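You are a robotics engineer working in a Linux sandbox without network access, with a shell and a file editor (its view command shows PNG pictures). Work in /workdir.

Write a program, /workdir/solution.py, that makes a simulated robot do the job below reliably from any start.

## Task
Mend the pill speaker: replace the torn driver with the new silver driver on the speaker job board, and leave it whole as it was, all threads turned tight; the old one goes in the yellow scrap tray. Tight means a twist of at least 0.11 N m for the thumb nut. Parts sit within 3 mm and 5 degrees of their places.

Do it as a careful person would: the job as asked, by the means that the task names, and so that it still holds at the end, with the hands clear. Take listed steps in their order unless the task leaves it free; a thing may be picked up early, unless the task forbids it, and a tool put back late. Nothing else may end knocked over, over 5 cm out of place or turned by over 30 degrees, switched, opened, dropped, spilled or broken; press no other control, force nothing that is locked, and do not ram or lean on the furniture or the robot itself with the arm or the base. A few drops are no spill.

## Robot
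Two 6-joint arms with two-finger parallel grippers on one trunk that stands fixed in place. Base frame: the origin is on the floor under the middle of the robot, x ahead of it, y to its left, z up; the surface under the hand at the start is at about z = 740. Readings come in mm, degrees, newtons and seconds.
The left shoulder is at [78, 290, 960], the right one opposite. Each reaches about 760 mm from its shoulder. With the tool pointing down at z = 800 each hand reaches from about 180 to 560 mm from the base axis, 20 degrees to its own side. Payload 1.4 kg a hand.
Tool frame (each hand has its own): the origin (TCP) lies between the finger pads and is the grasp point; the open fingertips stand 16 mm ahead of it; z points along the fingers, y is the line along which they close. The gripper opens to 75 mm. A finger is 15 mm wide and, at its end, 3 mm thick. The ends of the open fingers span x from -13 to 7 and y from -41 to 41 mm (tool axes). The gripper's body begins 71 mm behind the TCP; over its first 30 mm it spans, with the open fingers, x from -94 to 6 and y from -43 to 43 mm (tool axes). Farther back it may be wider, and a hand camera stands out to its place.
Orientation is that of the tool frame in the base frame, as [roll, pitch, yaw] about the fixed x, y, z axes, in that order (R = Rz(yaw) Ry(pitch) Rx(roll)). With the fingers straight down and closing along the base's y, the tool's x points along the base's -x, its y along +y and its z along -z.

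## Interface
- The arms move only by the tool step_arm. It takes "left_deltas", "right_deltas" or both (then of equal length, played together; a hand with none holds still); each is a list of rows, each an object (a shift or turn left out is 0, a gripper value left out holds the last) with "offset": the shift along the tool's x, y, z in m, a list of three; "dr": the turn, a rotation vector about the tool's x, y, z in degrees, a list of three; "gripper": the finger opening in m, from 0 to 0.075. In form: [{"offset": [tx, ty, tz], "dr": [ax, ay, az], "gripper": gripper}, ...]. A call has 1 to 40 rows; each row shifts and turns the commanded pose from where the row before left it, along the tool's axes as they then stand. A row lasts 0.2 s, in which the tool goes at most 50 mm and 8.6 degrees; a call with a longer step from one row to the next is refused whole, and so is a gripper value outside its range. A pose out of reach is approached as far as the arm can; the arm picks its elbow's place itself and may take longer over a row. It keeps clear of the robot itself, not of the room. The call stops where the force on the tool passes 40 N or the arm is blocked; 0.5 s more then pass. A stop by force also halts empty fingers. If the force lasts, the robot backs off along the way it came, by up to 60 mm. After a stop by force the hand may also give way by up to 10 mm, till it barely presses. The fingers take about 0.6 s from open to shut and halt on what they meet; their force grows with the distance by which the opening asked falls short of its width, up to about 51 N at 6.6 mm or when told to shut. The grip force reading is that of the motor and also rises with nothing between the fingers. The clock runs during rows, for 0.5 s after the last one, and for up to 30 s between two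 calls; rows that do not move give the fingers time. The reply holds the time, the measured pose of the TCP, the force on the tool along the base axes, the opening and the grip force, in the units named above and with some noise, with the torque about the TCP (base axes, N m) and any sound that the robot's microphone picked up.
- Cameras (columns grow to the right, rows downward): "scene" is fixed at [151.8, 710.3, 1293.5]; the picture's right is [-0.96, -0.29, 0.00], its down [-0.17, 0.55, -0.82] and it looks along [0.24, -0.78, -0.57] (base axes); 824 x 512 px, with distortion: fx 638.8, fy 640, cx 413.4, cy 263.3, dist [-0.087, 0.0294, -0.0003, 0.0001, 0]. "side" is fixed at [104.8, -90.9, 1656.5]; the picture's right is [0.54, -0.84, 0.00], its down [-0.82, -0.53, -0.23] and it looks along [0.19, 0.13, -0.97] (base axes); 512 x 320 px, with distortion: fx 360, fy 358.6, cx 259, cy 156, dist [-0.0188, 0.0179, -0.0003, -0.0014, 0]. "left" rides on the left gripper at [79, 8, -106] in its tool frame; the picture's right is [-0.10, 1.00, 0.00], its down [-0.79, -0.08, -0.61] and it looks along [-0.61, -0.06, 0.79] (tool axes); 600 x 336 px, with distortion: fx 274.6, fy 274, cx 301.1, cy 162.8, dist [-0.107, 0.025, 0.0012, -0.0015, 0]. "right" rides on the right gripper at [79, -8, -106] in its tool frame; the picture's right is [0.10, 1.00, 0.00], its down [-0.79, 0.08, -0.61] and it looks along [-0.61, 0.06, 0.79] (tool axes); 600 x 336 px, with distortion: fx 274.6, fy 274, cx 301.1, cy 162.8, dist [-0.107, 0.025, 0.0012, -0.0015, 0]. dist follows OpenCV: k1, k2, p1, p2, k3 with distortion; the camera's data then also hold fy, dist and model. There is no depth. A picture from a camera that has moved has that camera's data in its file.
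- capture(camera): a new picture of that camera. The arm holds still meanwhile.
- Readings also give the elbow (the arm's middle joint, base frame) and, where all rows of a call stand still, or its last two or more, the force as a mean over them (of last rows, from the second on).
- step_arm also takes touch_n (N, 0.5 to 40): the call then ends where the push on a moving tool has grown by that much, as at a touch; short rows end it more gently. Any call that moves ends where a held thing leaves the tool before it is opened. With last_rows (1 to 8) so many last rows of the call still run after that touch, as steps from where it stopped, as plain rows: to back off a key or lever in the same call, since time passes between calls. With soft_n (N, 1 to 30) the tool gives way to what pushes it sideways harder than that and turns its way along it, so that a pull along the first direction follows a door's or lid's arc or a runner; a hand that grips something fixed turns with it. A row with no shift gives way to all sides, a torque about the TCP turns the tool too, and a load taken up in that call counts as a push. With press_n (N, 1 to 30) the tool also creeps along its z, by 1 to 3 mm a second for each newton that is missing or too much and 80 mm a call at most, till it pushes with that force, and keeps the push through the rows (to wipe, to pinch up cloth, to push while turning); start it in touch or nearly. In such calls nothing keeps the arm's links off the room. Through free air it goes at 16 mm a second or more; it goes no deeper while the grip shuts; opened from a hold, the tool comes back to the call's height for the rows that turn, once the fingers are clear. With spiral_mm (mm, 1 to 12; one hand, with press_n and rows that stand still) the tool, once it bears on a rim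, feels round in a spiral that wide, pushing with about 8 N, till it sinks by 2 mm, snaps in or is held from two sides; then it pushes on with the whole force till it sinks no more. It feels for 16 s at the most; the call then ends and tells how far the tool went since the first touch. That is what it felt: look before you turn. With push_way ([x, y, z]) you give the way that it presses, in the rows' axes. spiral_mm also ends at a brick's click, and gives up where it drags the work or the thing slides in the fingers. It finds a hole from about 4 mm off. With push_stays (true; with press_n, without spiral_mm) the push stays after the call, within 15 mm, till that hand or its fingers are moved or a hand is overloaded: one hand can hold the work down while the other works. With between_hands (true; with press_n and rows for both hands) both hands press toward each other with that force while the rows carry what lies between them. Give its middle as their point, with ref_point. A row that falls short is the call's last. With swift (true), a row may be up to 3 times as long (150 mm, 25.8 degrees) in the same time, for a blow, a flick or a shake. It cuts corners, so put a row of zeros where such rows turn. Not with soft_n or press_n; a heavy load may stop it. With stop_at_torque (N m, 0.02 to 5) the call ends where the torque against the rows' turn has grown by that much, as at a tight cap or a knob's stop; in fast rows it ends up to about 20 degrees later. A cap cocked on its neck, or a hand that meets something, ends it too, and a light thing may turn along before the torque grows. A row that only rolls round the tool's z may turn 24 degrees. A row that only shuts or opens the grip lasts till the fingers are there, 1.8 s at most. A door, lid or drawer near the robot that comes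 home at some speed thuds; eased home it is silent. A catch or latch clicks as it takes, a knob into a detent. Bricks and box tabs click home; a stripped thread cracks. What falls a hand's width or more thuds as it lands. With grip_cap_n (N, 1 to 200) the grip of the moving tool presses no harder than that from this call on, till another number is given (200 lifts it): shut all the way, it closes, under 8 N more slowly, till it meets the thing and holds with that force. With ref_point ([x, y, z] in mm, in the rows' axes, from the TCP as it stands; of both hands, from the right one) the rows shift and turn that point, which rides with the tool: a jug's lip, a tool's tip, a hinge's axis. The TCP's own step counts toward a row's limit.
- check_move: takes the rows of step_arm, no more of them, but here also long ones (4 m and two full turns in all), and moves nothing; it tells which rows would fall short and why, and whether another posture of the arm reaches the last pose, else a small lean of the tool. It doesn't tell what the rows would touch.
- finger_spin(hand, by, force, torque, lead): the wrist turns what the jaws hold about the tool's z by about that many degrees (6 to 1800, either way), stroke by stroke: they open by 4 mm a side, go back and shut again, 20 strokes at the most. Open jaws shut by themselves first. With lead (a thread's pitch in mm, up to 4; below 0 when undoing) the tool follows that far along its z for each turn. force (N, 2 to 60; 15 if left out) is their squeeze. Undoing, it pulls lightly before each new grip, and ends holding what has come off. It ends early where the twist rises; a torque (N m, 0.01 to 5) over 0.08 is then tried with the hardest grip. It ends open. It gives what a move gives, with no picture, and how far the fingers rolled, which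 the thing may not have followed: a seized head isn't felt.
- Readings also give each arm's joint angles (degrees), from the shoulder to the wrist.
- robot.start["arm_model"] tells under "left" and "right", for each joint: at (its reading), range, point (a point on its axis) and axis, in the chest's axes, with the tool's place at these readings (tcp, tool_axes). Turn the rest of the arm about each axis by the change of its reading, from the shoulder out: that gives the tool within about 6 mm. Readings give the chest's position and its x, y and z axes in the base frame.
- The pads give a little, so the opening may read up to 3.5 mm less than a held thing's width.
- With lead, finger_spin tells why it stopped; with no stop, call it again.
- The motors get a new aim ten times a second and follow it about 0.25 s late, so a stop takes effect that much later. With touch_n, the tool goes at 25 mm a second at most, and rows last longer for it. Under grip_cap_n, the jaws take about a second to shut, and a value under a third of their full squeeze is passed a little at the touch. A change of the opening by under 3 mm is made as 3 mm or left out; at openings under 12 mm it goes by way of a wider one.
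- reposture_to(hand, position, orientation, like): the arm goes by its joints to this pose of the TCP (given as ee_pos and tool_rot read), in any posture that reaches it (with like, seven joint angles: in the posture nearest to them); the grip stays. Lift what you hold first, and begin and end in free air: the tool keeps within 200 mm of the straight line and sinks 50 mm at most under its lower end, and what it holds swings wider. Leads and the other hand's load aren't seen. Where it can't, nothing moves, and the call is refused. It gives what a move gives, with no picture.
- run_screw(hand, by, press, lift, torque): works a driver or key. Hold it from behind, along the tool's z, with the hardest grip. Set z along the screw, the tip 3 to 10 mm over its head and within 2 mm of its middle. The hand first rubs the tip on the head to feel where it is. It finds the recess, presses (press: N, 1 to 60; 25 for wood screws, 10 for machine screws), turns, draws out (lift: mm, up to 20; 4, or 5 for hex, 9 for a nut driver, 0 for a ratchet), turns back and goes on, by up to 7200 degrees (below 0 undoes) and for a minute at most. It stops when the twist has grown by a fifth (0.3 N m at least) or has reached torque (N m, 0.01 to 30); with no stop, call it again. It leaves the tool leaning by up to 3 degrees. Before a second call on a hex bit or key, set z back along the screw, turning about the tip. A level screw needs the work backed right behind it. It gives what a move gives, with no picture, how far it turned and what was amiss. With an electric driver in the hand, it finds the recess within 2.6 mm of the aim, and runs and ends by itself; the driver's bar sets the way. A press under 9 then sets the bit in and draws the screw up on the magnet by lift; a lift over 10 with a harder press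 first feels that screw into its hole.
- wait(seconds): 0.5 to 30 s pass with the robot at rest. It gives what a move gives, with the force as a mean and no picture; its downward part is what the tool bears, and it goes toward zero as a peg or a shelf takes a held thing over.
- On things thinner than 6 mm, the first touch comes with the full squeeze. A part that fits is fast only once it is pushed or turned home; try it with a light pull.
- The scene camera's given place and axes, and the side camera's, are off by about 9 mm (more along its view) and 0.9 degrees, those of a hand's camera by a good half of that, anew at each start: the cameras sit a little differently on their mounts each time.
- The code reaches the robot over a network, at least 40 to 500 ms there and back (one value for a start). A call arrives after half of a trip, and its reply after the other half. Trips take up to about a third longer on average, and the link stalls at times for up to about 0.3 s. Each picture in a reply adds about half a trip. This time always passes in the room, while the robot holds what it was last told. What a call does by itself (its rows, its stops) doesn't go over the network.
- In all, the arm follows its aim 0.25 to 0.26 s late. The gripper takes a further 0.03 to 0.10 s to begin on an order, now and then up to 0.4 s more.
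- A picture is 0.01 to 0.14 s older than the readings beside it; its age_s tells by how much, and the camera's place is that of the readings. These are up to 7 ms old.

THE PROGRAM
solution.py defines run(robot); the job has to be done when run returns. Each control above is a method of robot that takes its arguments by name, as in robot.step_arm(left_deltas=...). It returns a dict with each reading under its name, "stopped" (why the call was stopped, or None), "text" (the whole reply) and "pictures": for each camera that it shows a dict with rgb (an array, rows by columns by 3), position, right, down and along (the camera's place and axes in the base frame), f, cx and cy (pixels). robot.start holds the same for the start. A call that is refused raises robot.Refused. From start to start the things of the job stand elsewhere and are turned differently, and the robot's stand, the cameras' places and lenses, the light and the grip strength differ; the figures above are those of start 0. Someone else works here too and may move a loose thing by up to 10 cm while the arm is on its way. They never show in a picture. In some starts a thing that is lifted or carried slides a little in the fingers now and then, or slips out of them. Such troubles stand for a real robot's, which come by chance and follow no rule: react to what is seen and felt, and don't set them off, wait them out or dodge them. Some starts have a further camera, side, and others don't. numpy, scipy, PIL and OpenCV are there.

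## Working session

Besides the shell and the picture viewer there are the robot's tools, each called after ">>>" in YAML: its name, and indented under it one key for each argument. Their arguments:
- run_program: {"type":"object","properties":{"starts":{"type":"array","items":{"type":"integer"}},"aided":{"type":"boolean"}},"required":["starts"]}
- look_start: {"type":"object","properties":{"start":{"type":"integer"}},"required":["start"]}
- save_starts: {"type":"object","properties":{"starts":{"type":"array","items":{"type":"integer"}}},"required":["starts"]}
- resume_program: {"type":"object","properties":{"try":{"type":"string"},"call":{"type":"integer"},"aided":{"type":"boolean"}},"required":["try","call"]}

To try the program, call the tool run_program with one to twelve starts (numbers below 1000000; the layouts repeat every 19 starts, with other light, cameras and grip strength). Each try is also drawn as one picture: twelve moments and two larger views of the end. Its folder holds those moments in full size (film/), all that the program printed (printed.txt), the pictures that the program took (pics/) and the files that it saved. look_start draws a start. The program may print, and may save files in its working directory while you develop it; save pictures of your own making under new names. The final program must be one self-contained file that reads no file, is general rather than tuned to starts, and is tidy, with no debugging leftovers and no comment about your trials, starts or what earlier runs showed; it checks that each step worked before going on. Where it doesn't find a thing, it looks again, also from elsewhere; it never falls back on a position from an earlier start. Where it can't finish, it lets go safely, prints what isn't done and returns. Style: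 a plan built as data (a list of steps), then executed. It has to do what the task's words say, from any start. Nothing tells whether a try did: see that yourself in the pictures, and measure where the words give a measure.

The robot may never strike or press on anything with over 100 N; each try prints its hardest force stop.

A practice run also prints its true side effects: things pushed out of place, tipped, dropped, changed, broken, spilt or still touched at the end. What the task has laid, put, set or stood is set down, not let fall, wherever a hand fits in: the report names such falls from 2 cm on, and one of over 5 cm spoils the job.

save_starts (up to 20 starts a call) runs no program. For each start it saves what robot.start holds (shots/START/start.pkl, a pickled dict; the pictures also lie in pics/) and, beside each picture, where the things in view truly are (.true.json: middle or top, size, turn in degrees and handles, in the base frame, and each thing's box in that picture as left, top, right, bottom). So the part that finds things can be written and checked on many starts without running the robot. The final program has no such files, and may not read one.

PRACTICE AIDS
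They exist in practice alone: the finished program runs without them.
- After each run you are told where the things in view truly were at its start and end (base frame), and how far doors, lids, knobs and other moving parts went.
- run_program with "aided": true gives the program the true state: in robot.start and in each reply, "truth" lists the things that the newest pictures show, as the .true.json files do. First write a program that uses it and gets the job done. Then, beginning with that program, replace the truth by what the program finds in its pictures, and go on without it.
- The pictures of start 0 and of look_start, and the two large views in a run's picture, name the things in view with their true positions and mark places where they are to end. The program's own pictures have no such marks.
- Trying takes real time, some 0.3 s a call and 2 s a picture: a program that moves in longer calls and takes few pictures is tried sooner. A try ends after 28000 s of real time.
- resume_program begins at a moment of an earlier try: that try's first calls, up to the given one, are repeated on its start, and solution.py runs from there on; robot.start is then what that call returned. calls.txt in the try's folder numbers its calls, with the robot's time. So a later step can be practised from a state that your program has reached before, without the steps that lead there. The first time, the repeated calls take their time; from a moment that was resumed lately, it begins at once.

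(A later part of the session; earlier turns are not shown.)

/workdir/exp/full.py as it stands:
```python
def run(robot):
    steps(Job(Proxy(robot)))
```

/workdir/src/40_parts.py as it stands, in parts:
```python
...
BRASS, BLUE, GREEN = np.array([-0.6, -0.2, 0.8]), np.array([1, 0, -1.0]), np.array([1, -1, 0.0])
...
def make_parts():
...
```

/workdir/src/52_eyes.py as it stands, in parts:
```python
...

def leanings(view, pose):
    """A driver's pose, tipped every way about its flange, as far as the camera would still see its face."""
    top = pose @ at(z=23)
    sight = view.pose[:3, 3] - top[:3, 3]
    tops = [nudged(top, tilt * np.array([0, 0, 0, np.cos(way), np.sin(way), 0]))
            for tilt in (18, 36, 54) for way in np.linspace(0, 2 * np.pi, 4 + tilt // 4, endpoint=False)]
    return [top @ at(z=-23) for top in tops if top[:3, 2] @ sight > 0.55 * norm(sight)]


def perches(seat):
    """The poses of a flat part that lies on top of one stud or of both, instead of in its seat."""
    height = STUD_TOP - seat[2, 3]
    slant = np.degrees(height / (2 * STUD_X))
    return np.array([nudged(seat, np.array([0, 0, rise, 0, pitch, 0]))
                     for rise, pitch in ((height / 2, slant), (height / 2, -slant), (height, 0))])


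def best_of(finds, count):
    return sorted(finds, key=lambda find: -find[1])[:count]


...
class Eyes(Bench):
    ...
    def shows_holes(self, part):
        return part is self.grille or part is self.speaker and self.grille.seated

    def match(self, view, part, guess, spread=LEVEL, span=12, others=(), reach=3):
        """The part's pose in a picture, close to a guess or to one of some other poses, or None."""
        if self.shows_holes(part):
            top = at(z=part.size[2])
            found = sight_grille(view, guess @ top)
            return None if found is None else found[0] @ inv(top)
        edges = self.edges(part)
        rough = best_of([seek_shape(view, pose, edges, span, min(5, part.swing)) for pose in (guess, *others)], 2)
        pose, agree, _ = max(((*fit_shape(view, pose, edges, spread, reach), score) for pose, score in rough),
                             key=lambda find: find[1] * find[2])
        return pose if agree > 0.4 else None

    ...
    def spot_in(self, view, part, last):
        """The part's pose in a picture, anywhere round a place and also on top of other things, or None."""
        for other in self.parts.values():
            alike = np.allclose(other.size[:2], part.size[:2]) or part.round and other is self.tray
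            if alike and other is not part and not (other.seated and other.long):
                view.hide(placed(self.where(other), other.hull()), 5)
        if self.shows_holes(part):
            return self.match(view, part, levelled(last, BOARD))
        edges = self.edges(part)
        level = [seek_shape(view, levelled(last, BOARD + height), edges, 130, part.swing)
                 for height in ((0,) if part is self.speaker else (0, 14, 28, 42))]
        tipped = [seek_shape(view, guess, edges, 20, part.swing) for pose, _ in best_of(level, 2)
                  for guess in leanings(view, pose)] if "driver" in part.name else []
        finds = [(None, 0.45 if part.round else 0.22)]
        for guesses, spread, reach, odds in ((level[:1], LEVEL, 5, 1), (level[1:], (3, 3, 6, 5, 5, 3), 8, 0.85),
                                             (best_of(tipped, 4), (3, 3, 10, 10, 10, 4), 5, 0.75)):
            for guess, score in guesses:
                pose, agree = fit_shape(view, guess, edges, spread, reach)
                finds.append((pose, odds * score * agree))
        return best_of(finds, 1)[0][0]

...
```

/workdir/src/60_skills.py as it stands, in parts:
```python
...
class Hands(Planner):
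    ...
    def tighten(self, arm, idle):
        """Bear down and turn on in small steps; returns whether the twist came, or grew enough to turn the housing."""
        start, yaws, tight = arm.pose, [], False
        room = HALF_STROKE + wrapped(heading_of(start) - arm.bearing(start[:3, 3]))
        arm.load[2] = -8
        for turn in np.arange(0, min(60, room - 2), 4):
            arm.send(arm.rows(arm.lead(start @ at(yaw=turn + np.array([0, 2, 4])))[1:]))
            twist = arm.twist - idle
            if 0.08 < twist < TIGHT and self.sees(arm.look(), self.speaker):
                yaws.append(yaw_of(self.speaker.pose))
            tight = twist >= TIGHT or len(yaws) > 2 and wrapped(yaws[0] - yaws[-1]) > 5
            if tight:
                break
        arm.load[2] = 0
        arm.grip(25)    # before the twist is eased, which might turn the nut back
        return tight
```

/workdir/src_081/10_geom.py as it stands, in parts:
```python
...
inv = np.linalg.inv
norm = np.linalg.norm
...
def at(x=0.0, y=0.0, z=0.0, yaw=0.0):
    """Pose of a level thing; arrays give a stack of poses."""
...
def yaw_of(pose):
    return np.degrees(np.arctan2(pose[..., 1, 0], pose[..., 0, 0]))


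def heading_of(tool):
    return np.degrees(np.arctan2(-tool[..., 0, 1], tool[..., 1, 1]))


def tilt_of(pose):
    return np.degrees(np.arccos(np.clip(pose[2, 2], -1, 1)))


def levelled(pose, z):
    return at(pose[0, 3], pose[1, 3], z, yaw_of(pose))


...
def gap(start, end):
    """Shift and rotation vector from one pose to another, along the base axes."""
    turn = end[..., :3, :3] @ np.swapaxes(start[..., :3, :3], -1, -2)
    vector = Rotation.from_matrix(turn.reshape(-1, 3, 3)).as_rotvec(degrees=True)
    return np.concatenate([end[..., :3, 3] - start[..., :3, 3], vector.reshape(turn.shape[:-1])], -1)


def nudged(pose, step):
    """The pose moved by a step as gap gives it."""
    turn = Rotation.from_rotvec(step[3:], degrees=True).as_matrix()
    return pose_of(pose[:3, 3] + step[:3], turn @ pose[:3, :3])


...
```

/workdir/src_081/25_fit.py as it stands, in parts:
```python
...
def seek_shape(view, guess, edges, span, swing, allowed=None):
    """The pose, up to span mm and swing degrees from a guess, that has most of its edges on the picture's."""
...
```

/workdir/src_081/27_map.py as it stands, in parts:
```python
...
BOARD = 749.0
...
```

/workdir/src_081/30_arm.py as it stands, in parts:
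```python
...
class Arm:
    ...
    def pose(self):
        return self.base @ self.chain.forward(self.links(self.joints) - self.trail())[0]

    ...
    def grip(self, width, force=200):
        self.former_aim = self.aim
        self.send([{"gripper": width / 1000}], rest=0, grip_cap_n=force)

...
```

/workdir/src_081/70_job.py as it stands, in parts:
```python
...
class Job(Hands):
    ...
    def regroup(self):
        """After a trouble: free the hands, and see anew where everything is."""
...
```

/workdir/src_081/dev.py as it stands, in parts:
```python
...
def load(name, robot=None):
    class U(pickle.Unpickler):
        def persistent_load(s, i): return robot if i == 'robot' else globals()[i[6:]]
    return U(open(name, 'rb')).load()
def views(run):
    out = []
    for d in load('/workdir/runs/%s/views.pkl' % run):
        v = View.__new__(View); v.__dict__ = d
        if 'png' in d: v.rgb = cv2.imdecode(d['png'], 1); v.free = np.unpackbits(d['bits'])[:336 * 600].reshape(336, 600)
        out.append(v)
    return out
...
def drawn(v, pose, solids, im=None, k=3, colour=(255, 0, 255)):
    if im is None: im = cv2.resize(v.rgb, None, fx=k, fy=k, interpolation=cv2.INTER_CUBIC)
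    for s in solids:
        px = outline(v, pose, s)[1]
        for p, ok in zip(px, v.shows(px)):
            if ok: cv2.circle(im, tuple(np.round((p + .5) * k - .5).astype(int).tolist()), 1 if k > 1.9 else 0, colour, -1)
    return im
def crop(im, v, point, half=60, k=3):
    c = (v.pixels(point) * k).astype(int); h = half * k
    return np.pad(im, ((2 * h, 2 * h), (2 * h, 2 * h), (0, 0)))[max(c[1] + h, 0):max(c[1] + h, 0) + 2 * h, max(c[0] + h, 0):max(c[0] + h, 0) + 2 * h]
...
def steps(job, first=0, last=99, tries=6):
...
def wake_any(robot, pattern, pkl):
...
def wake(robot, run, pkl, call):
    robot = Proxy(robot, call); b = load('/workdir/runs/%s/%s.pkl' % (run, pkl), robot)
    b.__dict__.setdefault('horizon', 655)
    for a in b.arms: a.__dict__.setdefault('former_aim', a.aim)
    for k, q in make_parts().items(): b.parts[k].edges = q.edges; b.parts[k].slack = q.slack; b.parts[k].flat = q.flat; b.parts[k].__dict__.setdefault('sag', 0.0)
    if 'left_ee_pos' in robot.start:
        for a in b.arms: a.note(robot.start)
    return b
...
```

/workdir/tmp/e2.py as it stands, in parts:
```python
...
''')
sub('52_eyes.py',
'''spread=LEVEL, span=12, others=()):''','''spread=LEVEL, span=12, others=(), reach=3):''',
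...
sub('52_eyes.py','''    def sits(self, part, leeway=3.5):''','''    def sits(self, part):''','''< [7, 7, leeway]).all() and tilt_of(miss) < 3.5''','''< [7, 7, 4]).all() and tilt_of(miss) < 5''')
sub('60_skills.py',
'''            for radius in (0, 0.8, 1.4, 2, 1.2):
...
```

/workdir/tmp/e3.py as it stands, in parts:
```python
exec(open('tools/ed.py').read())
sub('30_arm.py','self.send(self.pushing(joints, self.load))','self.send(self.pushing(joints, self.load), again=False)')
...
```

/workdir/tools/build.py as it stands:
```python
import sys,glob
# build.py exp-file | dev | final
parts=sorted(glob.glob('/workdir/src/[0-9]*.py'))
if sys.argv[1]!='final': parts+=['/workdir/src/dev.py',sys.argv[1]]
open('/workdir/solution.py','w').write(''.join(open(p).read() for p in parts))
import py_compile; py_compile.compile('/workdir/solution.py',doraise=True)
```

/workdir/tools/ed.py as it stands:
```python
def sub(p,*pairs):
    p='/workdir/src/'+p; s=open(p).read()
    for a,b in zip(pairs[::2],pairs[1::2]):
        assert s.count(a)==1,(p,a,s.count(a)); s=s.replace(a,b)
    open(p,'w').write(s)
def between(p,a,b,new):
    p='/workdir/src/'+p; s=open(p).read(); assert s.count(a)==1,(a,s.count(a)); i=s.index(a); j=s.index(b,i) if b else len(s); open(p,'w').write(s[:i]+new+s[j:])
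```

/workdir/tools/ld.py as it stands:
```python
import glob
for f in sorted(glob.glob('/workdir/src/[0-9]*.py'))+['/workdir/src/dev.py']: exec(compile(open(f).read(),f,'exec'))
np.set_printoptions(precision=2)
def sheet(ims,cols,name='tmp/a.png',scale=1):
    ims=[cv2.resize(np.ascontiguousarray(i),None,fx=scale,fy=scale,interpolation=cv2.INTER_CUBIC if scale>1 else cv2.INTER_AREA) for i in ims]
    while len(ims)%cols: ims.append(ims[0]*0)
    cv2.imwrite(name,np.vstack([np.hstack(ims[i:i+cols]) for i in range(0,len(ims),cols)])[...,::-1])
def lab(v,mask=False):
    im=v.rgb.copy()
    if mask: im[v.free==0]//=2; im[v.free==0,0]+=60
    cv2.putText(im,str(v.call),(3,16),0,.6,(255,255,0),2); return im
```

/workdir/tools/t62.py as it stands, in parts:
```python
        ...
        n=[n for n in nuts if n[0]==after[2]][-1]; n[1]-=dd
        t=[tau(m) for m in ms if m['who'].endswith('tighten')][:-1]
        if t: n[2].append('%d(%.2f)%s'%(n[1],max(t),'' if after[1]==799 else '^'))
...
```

```bash
cd /workdir && python - <<'E'
exec(open('tools/ed.py').read())
sub('60_skills.py',"arm.load[2] = -8\n","arm.load[2] = -6\n")
sub('60_skills.py',"arm.grip(25) ","arm.grip(30) ")
sub('52_eyes.py','''        if self.shows_holes(part):
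            return self.match(view, part, levelled(last, BOARD))
''','''        if self.shows_holes(part):
            return self.match(view, part, levelled(last, BOARD))
        if part.name == "plate":    # the gasket, if it lies bare in the housing, has the same outline
            blue = view.log @ BLUE < np.median(view.log @ BLUE) - 0.45
            blue = ndi.binary_propagation(ndi.binary_erosion(blue, iterations=6), mask=blue)
            view.free[ndi.binary_dilation(blue, iterations=4)] = 0
''')
E
cat > tools/t63.py <<'E'
exec(open('tools/ld.py').read())
run,pk,name,a,c=sys.argv[1:6]; last=at(*map(float,sys.argv[6:10]))
b=load('runs/%s/%s.pkl'%(run,pk)); ims=[]; part=b.parts[name]
for k,q in make_parts().items(): b.parts[k].edges=q.edges; b.parts[k].flat=q.flat
for v in views(run):
    if int(a)<=v.call<=int(c):
        t0=_time.time(); p=b.spot_in(v,part,last)
        print(v.call,None if p is None else (p[:3,3],round(yaw_of(p)),round(tilt_of(p)),p[:3,2]),'%.1fs'%(_time.time()-t0))
        im=lab(v,True)
        if p is not None: drawn(v,p,part.edges,im,1)
        ims.append(im)
sheet(ims,3)
E
python - <<'E'
exec(open('/workdir/tools/ld.py').read())
M=load('/workdir/runs/081_start67/moves.pkl')
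for m in M:
    if 390<=m['call']<=392: print(m['call'],m['pose'][:3,3],heading_of(m['pose']))
E
python tools/t63.py 081_start67 s13 plate 396 408 430 100 800 85
```

```text
390 [531.14 308.84 784.36] 30.448843710547855
391 [438.5   93.01 849.22] -9.409970245911902
396 None 2.0s
398 (array([462.76, 126.84, 769.02]), 89, 13, array([-0.12, -0.19,  0.98])) 1.9s
400 None 1.8s
402 None 1.8s
404 None 1.7s
406 None 1.9s
408 (array([459.1 , 127.81, 771.85]), 87, 11, array([-0.11, -0.15,  0.98])) 1.9s
```

View /workdir/tmp/a.png

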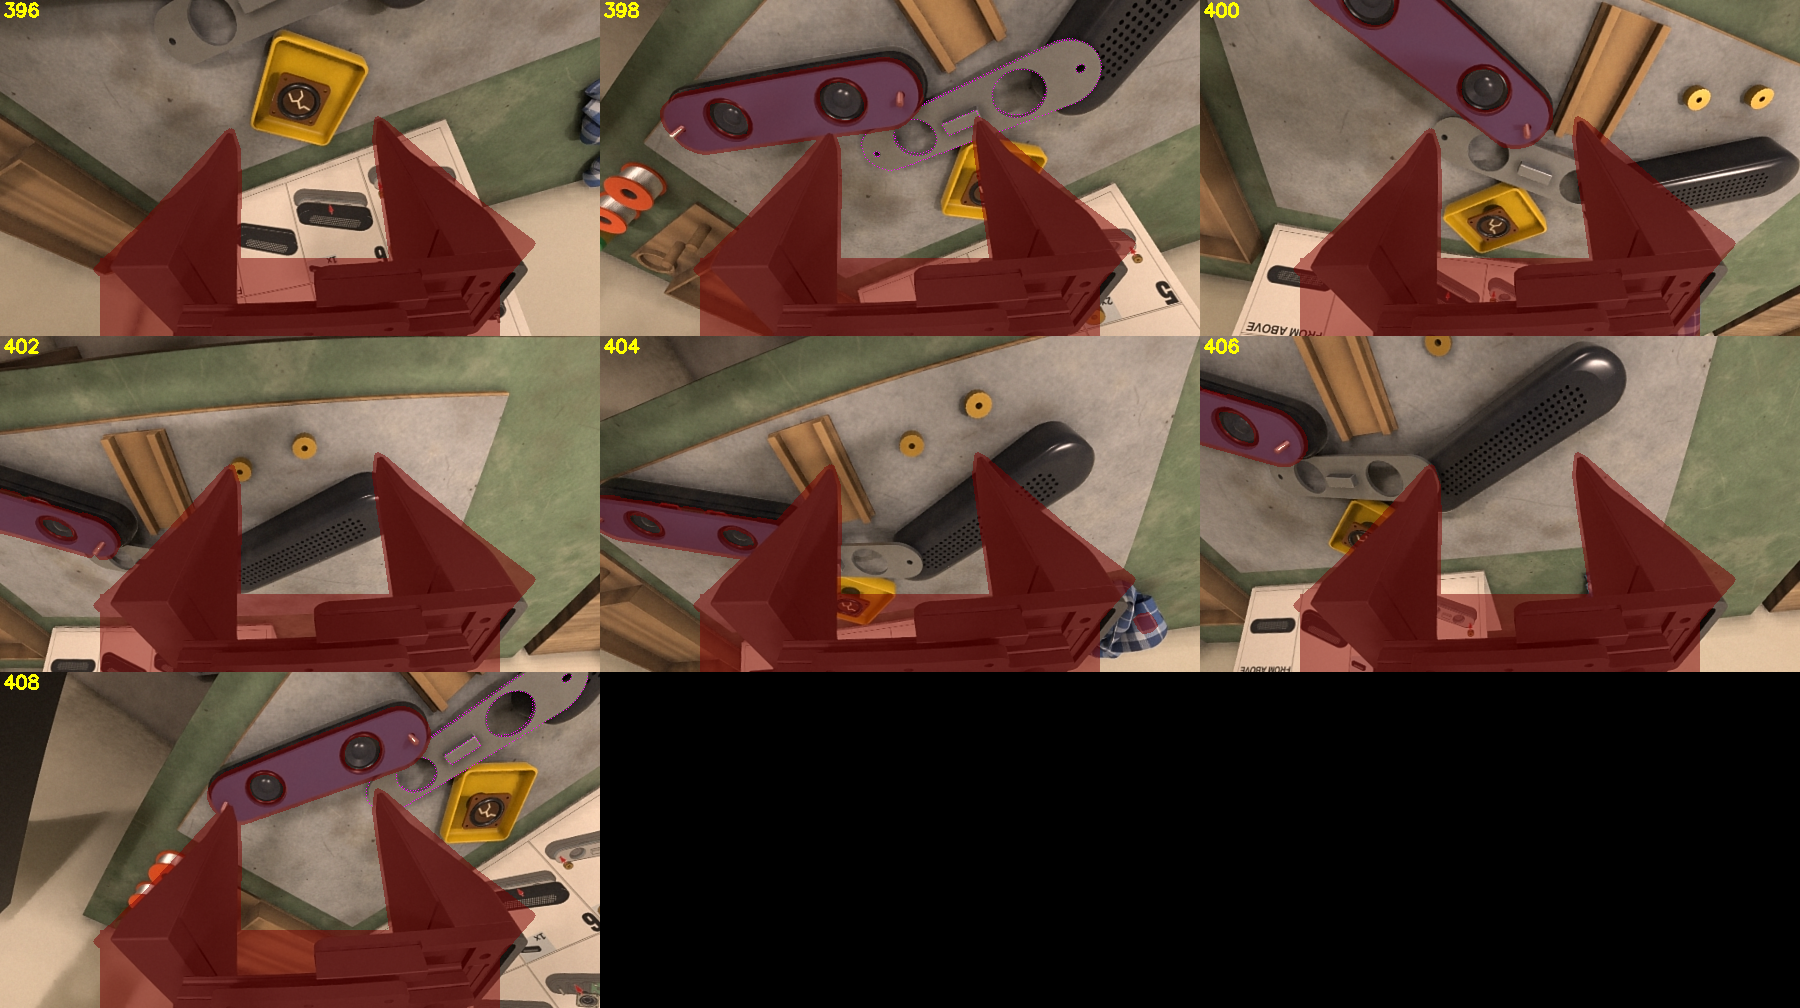

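```bash
cd /workdir && python - <<'E'
exec(open('tools/ed.py').read())
between('52_eyes.py','def leanings','def perches','''def leanings(view, part, pose):
    """A part's pose, tipped every way about its top, as far as the camera would still see that."""
    height = part.size[2] - 2
    top = pose @ at(z=height)
    sight = view.pose[:3, 3] - top[:3, 3]
    tops = [nudged(top, tilt * np.array([0, 0, 0, np.cos(way), np.sin(way), 0]) / (2.7 if part.long else 1))
            for tilt in (18, 36, 54) for way in np.linspace(0, 2 * np.pi, 4 + tilt // 4, endpoint=False)]
    return [top @ at(z=-height) for top in tops if top[:3, 2] @ sight > 0.55 * norm(sight)]


''')
sub('52_eyes.py','''        tipped = [seek_shape(view, guess, edges, 20, part.swing) for pose, _ in best_of(level, 2)
                  for guess in leanings(view, pose)] if "driver" in part.name else []
''','''        tipped = [seek_shape(view, guess, edges, 20, 6 if part.long else part.swing) for pose, _ in best_of(level, 2)
                  for guess in leanings(view, part, pose)] if part.entry and not part.round else []
''')
E
cat tools/ed.py; grep -n "def perches" -B3 src/52_eyes.py; python tools/t63.py 081_start67 s13 plate 396 408 430 100 800 85
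python - <<'E'
exec(open('/workdir/tools/ld.py').read())
ims=[]
for v in views('081_start69'):
    if 410<v.call<428: ims.append(crop(cv2.resize(v.rgb,None,fx=5,fy=5,interpolation=cv2.INTER_CUBIC),v,[533,334,766],42,5))
sheet(ims,4)
print([t for v in views('081_start69') if v.call==412 for t in v.truth if 'silver' in t['name']])
E
```

```text
def sub(p,*pairs):
    p='/workdir/src/'+p; s=open(p).read()
    for a,b in zip(pairs[::2],pairs[1::2]):
        assert s.count(a)==1,(p,a,s.count(a)); s=s.replace(a,b)
    open(p,'w').write(s)
def between(p,a,b,new):
    p='/workdir/src/'+p; s=open(p).read(); assert s.count(a)==1,(a,s.count(a)); i=s.index(a); j=s.index(b,i) if b else len(s); open(p,'w').write(s[:i]+new+s[j:])
26-    return [top @ at(z=-height) for top in tops if top[:3, 2] @ sight > 0.55 * norm(sight)]
27-
28-
29:def perches(seat):
396 None 5.4s
398 (array([462.76, 126.84, 769.02]), 89, 13, array([-0.12, -0.19,  0.98])) 5.3s
400 None 5.4s
402 None 5.2s
404 None 4.7s
406 (array([470.59, 117.09, 752.86]), 88, 13, array([-0.18, -0.14,  0.97])) 4.7s
408 (array([460.87, 128.05, 769.47]), 89, 13, array([-0.12, -0.19,  0.97])) 5.3s
[{'name': 'silver driver', 'centre': [533.0, 334.0, 766.0], 'size': [46.0, 46.0, 25.0], 'yaw': 129.0, 'tilt': 64, 'foot_top_z': [740.0, 793.0]}, {'name': 'silver driver', 'centre': [444.0, 113.0, 775.0], 'size': [46.0, 46.0, 25.0], 'yaw': -86.0, 'tilt': 0, 'foot_top_z': [762.0, 787.0]}]
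```

View /workdir/tmp/a.png

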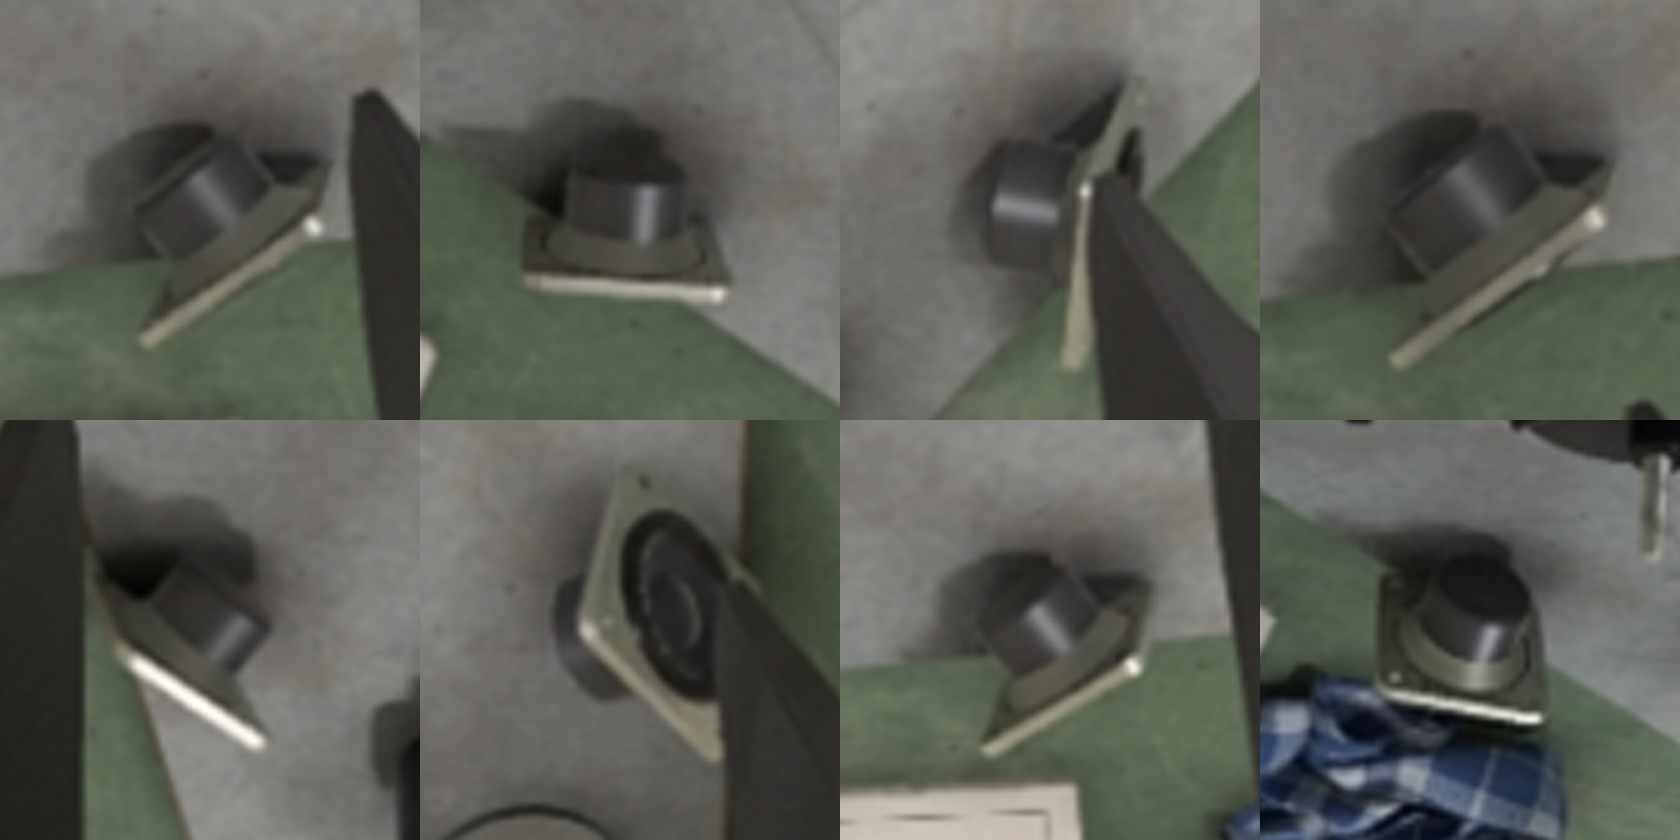

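```bash
cd /workdir && cat > exp/e40.py <<'E'
def run(robot):
    t = robot.start['time']
    if abs(t - 825) < 1.2:
        b = wake(robot, '081_start67', 's13', 391)
        b.parts['plate'].pose = at(438, 93, 828, 81); b.left.parked = False
        b.regroup(); steps(b, 13, 17)
    else:
        b = wake_any(robot, '081*', 's14'); steps(b, 14, 17)
E
python tools/build.py exp/e40.py; grep "==== s14" runs/081_start{57,66,73}/log.txt
```

```text
runs/081_start57/log.txt:==== s14 call 406 t 827 cpu 88
runs/081_start66/log.txt:==== s14 call 411 t 798 cpu 49
runs/081_start73/log.txt:==== s14 call 414 t 828 cpu 59
```

>>> resume_program:
  try: "081_start67"
  call: 391
  aided: true

```text
start 67: the program ran to its end; ended at 1421 s after 293 calls; force stops 0; side effects: none; picture: runs/085_start67/film.png
truly, at the start (base frame, mm): pill speaker housing middle [416.0, 349.0, 776.0], turned -94.0 degrees; silver driver middle [577.0, 414.0, 762.0], turned -157.0 degrees; pill speaker grille middle [416.0, 349.0, 790.0], turned -94.0 degrees; yellow scrap tray top [558.0, 112.0, 753.0], turned -45.0 degrees; parts rest middle [369.0, 158.0, 756.0], turned -89.0 degrees; speaker job board middle [464.0, 159.0, 744.0], turned -89.0 degrees; solder reel middle [331.0, -240.0, 754.0], turned -85.0 degrees; scrap tray middle [558.0, 112.0, 759.0], turned 135.0 degrees; solder reel middle [331.0, -326.0, 754.0], turned -94.0 degrees
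truly, at the end (base frame, mm): pill speaker housing middle [369.0, 18.0, 776.0], turned -121.0 degrees; silver driver middle [393.0, 59.0, 775.0], turned 149.0 degrees; silver driver middle [345.0, -24.0, 775.0], turned -121.0 degrees; driver gasket middle [370.0, 18.0, 787.0], turned -121.0 degrees; clamp plate middle [369.0, 19.0, 796.0], turned -121.0 degrees; thumb nut middle [416.0, 98.0, 799.0], turned 73.0 degrees; thumb nut middle [321.0, -62.0, 799.0], turned 55.0 degrees; pill speaker grille middle [440.0, 293.0, 768.0], turned -59.0 degrees; torn driver middle [553.0, 108.0, 766.0], turned -135.0 degrees; yellow scrap tray top [558.0, 112.0, 753.0], turned -45.0 degrees; parts rest middle [369.0, 158.0, 756.0], turned -89.0 degrees; solder reel middle [331.0, -326.0, 754.0], turned -94.0 degrees; flux tin middle [331.0, -410.0, 755.0], turned -90.0 degrees; solder reel middle [331.0, -240.0, 754.0], turned -85.0 degrees; speaker job board middle [464.0, 159.0, 744.0], turned -89.0 degrees; scrap tray middle [558.0, 112.0, 759.0], turned 135.0 degrees
    trouble: the left arm stopped in row 1 (left hand): the held thing left the tool
DONE call 684 t 1421.0
```

>>> resume_program:
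  try: "081_start57"
  call: 406
  aided: true

```text
start 57: the program ran to its end; ended at 1197 s after 180 calls; force stops 0; side effects: none; picture: runs/086_start57/film.png
truly, at the start (base frame, mm): pill speaker housing middle [405.0, 91.0, 776.0], turned -109.0 degrees; silver driver middle [323.0, 259.0, 762.0], turned -83.0 degrees; pill speaker grille middle [405.0, 91.0, 790.0], turned -109.0 degrees; yellow scrap tray top [291.0, -118.0, 753.0], turned 148.0 degrees; speaker job board middle [315.0, 46.0, 744.0], turned -89.0 degrees; parts rest middle [220.0, 44.0, 756.0], turned -89.0 degrees; scrap tray middle [291.0, -118.0, 759.0], turned -32.0 degrees; speaker leaflet middle [612.0, 62.0, 873.0], turned -90.0 degrees; solder reel middle [181.0, -340.0, 754.0], turned -85.0 degrees; blue cloth middle [597.0, 384.0, 762.0], its own corners [[616.0, 322.0, 741.0], [536.0, 292.0, 758.0], [568.0, 447.0, 741.0], [738.0, 339.0, 760.0]], 19% lying open
truly, at the end (base frame, mm): pill speaker housing middle [381.0, 173.0, 776.0], turned -122.0 degrees; silver driver middle [407.0, 214.0, 774.0], turned -122.0 degrees; silver driver middle [357.0, 132.0, 775.0], turned -122.0 degrees; driver gasket middle [381.0, 172.0, 789.0], turned -122.0 degrees; clamp plate middle [382.0, 172.0, 797.0], turned -122.0 degrees; thumb nut middle [431.0, 252.0, 801.0], turned -58.0 degrees; thumb nut middle [332.0, 94.0, 799.0], turned 134.0 degrees; pill speaker grille middle [419.0, -45.0, 768.0], turned -105.0 degrees; torn driver middle [293.0, -115.0, 766.0], turned -153.0 degrees; yellow scrap tray top [292.0, -118.0, 753.0], turned 148.0 degrees; speaker job board middle [315.0, 46.0, 744.0], turned -89.0 degrees; solder reel middle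 [181.0, -340.0, 754.0], turned -85.0 degrees; solder reel middle [181.0, -426.0, 754.0], turned -94.0 degrees; parts rest middle [220.0, 44.0, 756.0], turned -89.0 degrees; wooden caddy middle [421.0, -430.0, 762.0], turned -90.0 degrees; scrap tray middle [292.0, -118.0, 759.0], turned -32.0 degrees
woke 081_start57 406 0.2
    trouble: the left arm stopped in row 6 (left hand): the held thing left the tool
DONE call 586 t 1196.7
```

```bash
cd /workdir && sed -i "s/return m\['M'\]\[2\]+np.cross.*/return m['M'][2]/; s/endswith('tighten')\]\[:-1\]/endswith('tighten')]/" tools/t62.py; grep -E "TROUBLE" runs/08[56]*/log.txt | cut -c1-220| head; python tools/t62.py 085 086
```

```text
runs/085_start67/log.txt:   TROUBLE the left arm stopped in row 1 (left hand): the held thing left the tool  @ insert:1712/see_past:1693/travel:951/cross:972/move:684/send:2205/send:665
runs/086_start57/log.txt:   TROUBLE the left arm stopped in row 6 (left hand): the held thing left the tool  @ put_in:2033/screw:1945/stroke:1854/send:2205/send:665
085_start67 2161(0.23)^ 2160(0.31)
085_start67 2156(0.21)
086_start57 2090(0.22) 2094(0.25)
086_start57 1921(0.32)^
```

```bash
cd /workdir; python - <<'E'
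exec(open('tools/ld.py').read())
for r in ('085_start67','086_start57'):
    M=load('runs/%s/moves.pkl'%r); print(r); s=''
    for m in M:
        w=m['who']
        if w.endswith('start_nut/stroke'): s+='\nSTART '
        elif w.endswith('screw/stroke'): s+=('[stop %.2f] ' if m['stop'] else '%.2f ')%m['M'][2]
        elif w.endswith('swing_back/stroke'): s+='(%.2f) '%m['M'][2]
        elif w.endswith('tighten'): s+='t%.2f/%.1f/%.1f '%(m['M'][2],(m['aim']-m['q'])[5],m['w'])
    print(s)
E
```

```text
085_start67

START (-0.01) 0.09 (-0.05) 0.11 (-0.07) 0.07 (-0.05) 0.09 (-0.05) 0.04 (-0.03) 0.07 (-0.04) 0.07 (-0.04) 0.09 (-0.08) 0.07 (-0.04) [stop -0.12] t0.23/-3.0/19.9 t0.18/-3.1/19.9 t0.11/-2.4/19.7 t0.12/-2.2/19.4 t0.00/-1.7/18.9 t0.15/-2.8/18.7 t0.26/-3.3/18.7 t0.31/-3.5/18.7 
START (-0.05) 0.06 (-0.04) 0.06 (-0.07) 0.07 (-0.07) 0.05 (-0.07) 0.04 (-0.05) 0.05 (-0.06) 0.02 (-0.03) 0.09 (-0.06) 0.08 (0.03) [stop -0.14] t0.21/-3.0/19.6 t0.25/-2.9/19.6 t0.29/-3.4/19.6 [stop -0.31] t0.14/-3.7/19.7 t0.13/-3.4/19.4 t0.02/-3.0/18.9 t0.11/-3.5/18.5 t0.31/-4.4/18.5 t0.37/-4.8/18.5 
086_start57

START (-0.07) 0.07 (-0.06) 0.05 (-0.06) 0.05 (-0.02) 0.05 (-0.08) 0.07 (-0.02) 0.11 (-0.06) 0.08 (-0.07) 0.10 (-0.05) [stop -0.10] t0.22/-3.2/18.7 t0.22/-3.3/18.7 t0.19/-2.9/18.7 t0.21/-3.2/18.7 t0.24/-3.5/18.7 t0.22/-3.6/18.7 t0.22/-3.9/18.7 t0.32/-3.9/18.7 
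START (-0.07) 0.06 (-0.04) 0.07 (-0.04) 0.08 (-0.06) 0.10 (-0.03) 0.31 (-0.09) 0.27 (-0.05) 0.02 (-0.06) [stop -0.06] [stop -0.11] t0.32/-3.5/18.7 [stop -0.15] t0.25/-3.9/18.3 t0.38/-4.3/18.7 
```

```bash
cd /workdir; cat > tools/t64.py <<'E'
exec(open('tools/ld.py').read())
for pat in sys.argv[1:]:
  for d in sorted(glob.glob('runs/%s*'%pat)):
    try: F=load(d+'/fits.pkl'); V={v['call']:v for v in load(d+'/views.pkl')}
    except Exception: continue
    for i,f in enumerate(F):
        if f['name']=='gasket' and f['a'] and f['a'][0]==(3,3,2,2,2,3) and f['pose'] is not None:
            t=[x for x in V[f['call']]['truth'] if 'gasket' in x['name']]
            m=inv(f['guess'])@f['pose']
            print(d[5:],f['call'],gap(np.eye(4),m),'z %.1f'%f['pose'][2,3],'ag %.2f'%f['agree'],t and (t[0]['centre'][2],t[0]['tilt'],t[0]['foot_top_z']))
E
python tools/t64.py 075 081 082 083
```

```text
075_start38 382 [-0.23  0.98  1.18  1.03 -1.15 -0.08] z 785.6 ag 0.82 (787.0, 0, [785.0, 790.0])
075_start42 393 [-1.37 -0.27  3.75  2.28 -0.77 -0.01] z 787.6 ag 0.91 (789.0, 3, [785.0, 792.0])
075_start42 434 [-0.33  0.07  2.85  0.35 -0.98 -0.28] z 786.8 ag 0.84 (787.0, 0, [785.0, 790.0])
075_start42 463 [ 1.34 -0.35  2.89  0.67 -1.02  0.12] z 787.1 ag 0.89 (787.0, 0, [785.0, 790.0])
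075_start44 393 [ 0.54  0.31  2.33 -1.04  1.61  0.23] z 785.8 ag 0.87 (787.0, 0, [785.0, 790.0])
075_start45 370 [-0.2  -2.17  1.93  1.82 -1.26 -0.17] z 786.4 ag 0.78 (787.0, 0, [785.0, 790.0])
075_start46 375 [ 1.81 -2.01  1.52  0.33 -1.04  0.2 ] z 785.5 ag 0.85 (787.0, 0, [785.0, 790.0])
075_start47 403 [-1.27 -1.08  2.3   1.63 -0.31  0.33] z 786.5 ag 0.80 (789.0, 3, [785.0, 792.0])
075_start49 406 [-1.4  -0.37  1.94  1.54 -0.76 -0.67] z 786.0 ag 0.87 (787.0, 0, [785.0, 790.0])
075_start53 389 [-0.71 -0.57  1.39  1.29 -0.55  0.22] z 785.5 ag 0.82 (787.0, 0, [785.0, 790.0])
075_start56 379 [ 1.16  0.19  2.76  1.59 -2.09  0.13] z 786.7 ag 0.82 (787.0, 0, [785.0, 790.0])
075_start56 410 [-0.27  1.58  2.35 -1.58  1.13 -0.45] z 786.6 ag 0.84 (787.0, 0, [785.0, 790.0])
081_start57 383 [-1.69  0.51  2.28  0.65 -0.77  0.28] z 786.8 ag 0.89 (790.0, 0, [787.0, 792.0])
081_start58 406 [ 0.16  0.22  2.12 -0.72  1.17  0.05] z 785.6 ag 0.92 (787.0, 0, [785.0, 790.0])
081_start59 429 [-0.68 -1.4   1.77  1.51 -0.61 -0.31] z 785.6 ag 0.85 (787.0, 0, [785.0, 790.0])
081_start60 533 [ 0.02  0.71  3.61 -1.25  1.49 -0.09] z 787.1 ag 0.87 (789.0, 3, [785.0, 792.0])
081_start62 377 [-1.25  1.23  3.13  1.8  -0.73  0.34] z 786.6 ag 0.83 (789.0, 3, [785.0, 792.0])
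081_start63 390 [ 0.5   0.09  2.99 -1.6   1.43 -0.12] z 786.9 ag 0.88 (789.0, 3, [785.0, 792.0])
081_start65 402 [-1.76  2.09  4.   -0.25 -1.53  0.57] z 788.0 ag 0.96 (790.0, 0, [787.0, 792.0])
081_start66 387 [-2.11  0.8   3.02  0.86 -1.62  0.18] z 787.4 ag 0.86 (789.0, 3, [785.0, 794.0])
081_start67 380 [ 1.66  3.08  3.01  0.06  0.8  -0.11] z 786.7 ag 0.84 (789.0, 1, [785.0, 793.0])
081_start70 454 [ 1.04 -1.2   2.8   1.06 -0.02 -0.34] z 786.8 ag 0.75 (789.0, 1, [785.0, 793.0])
081_start73 389 [ 1.66  1.07  3.18  1.3  -0.99  0.03] z 787.6 ag 0.82 (790.0, 0, [787.0, 792.0])
```

```bash
cd /workdir && python tools/build.py exp/full.py && rm -rf src_087 && cp -r src src_087 && df -h /workdir | tail -1
```

```text
/dev/vda        252G  6.5G   75G   8% /
```

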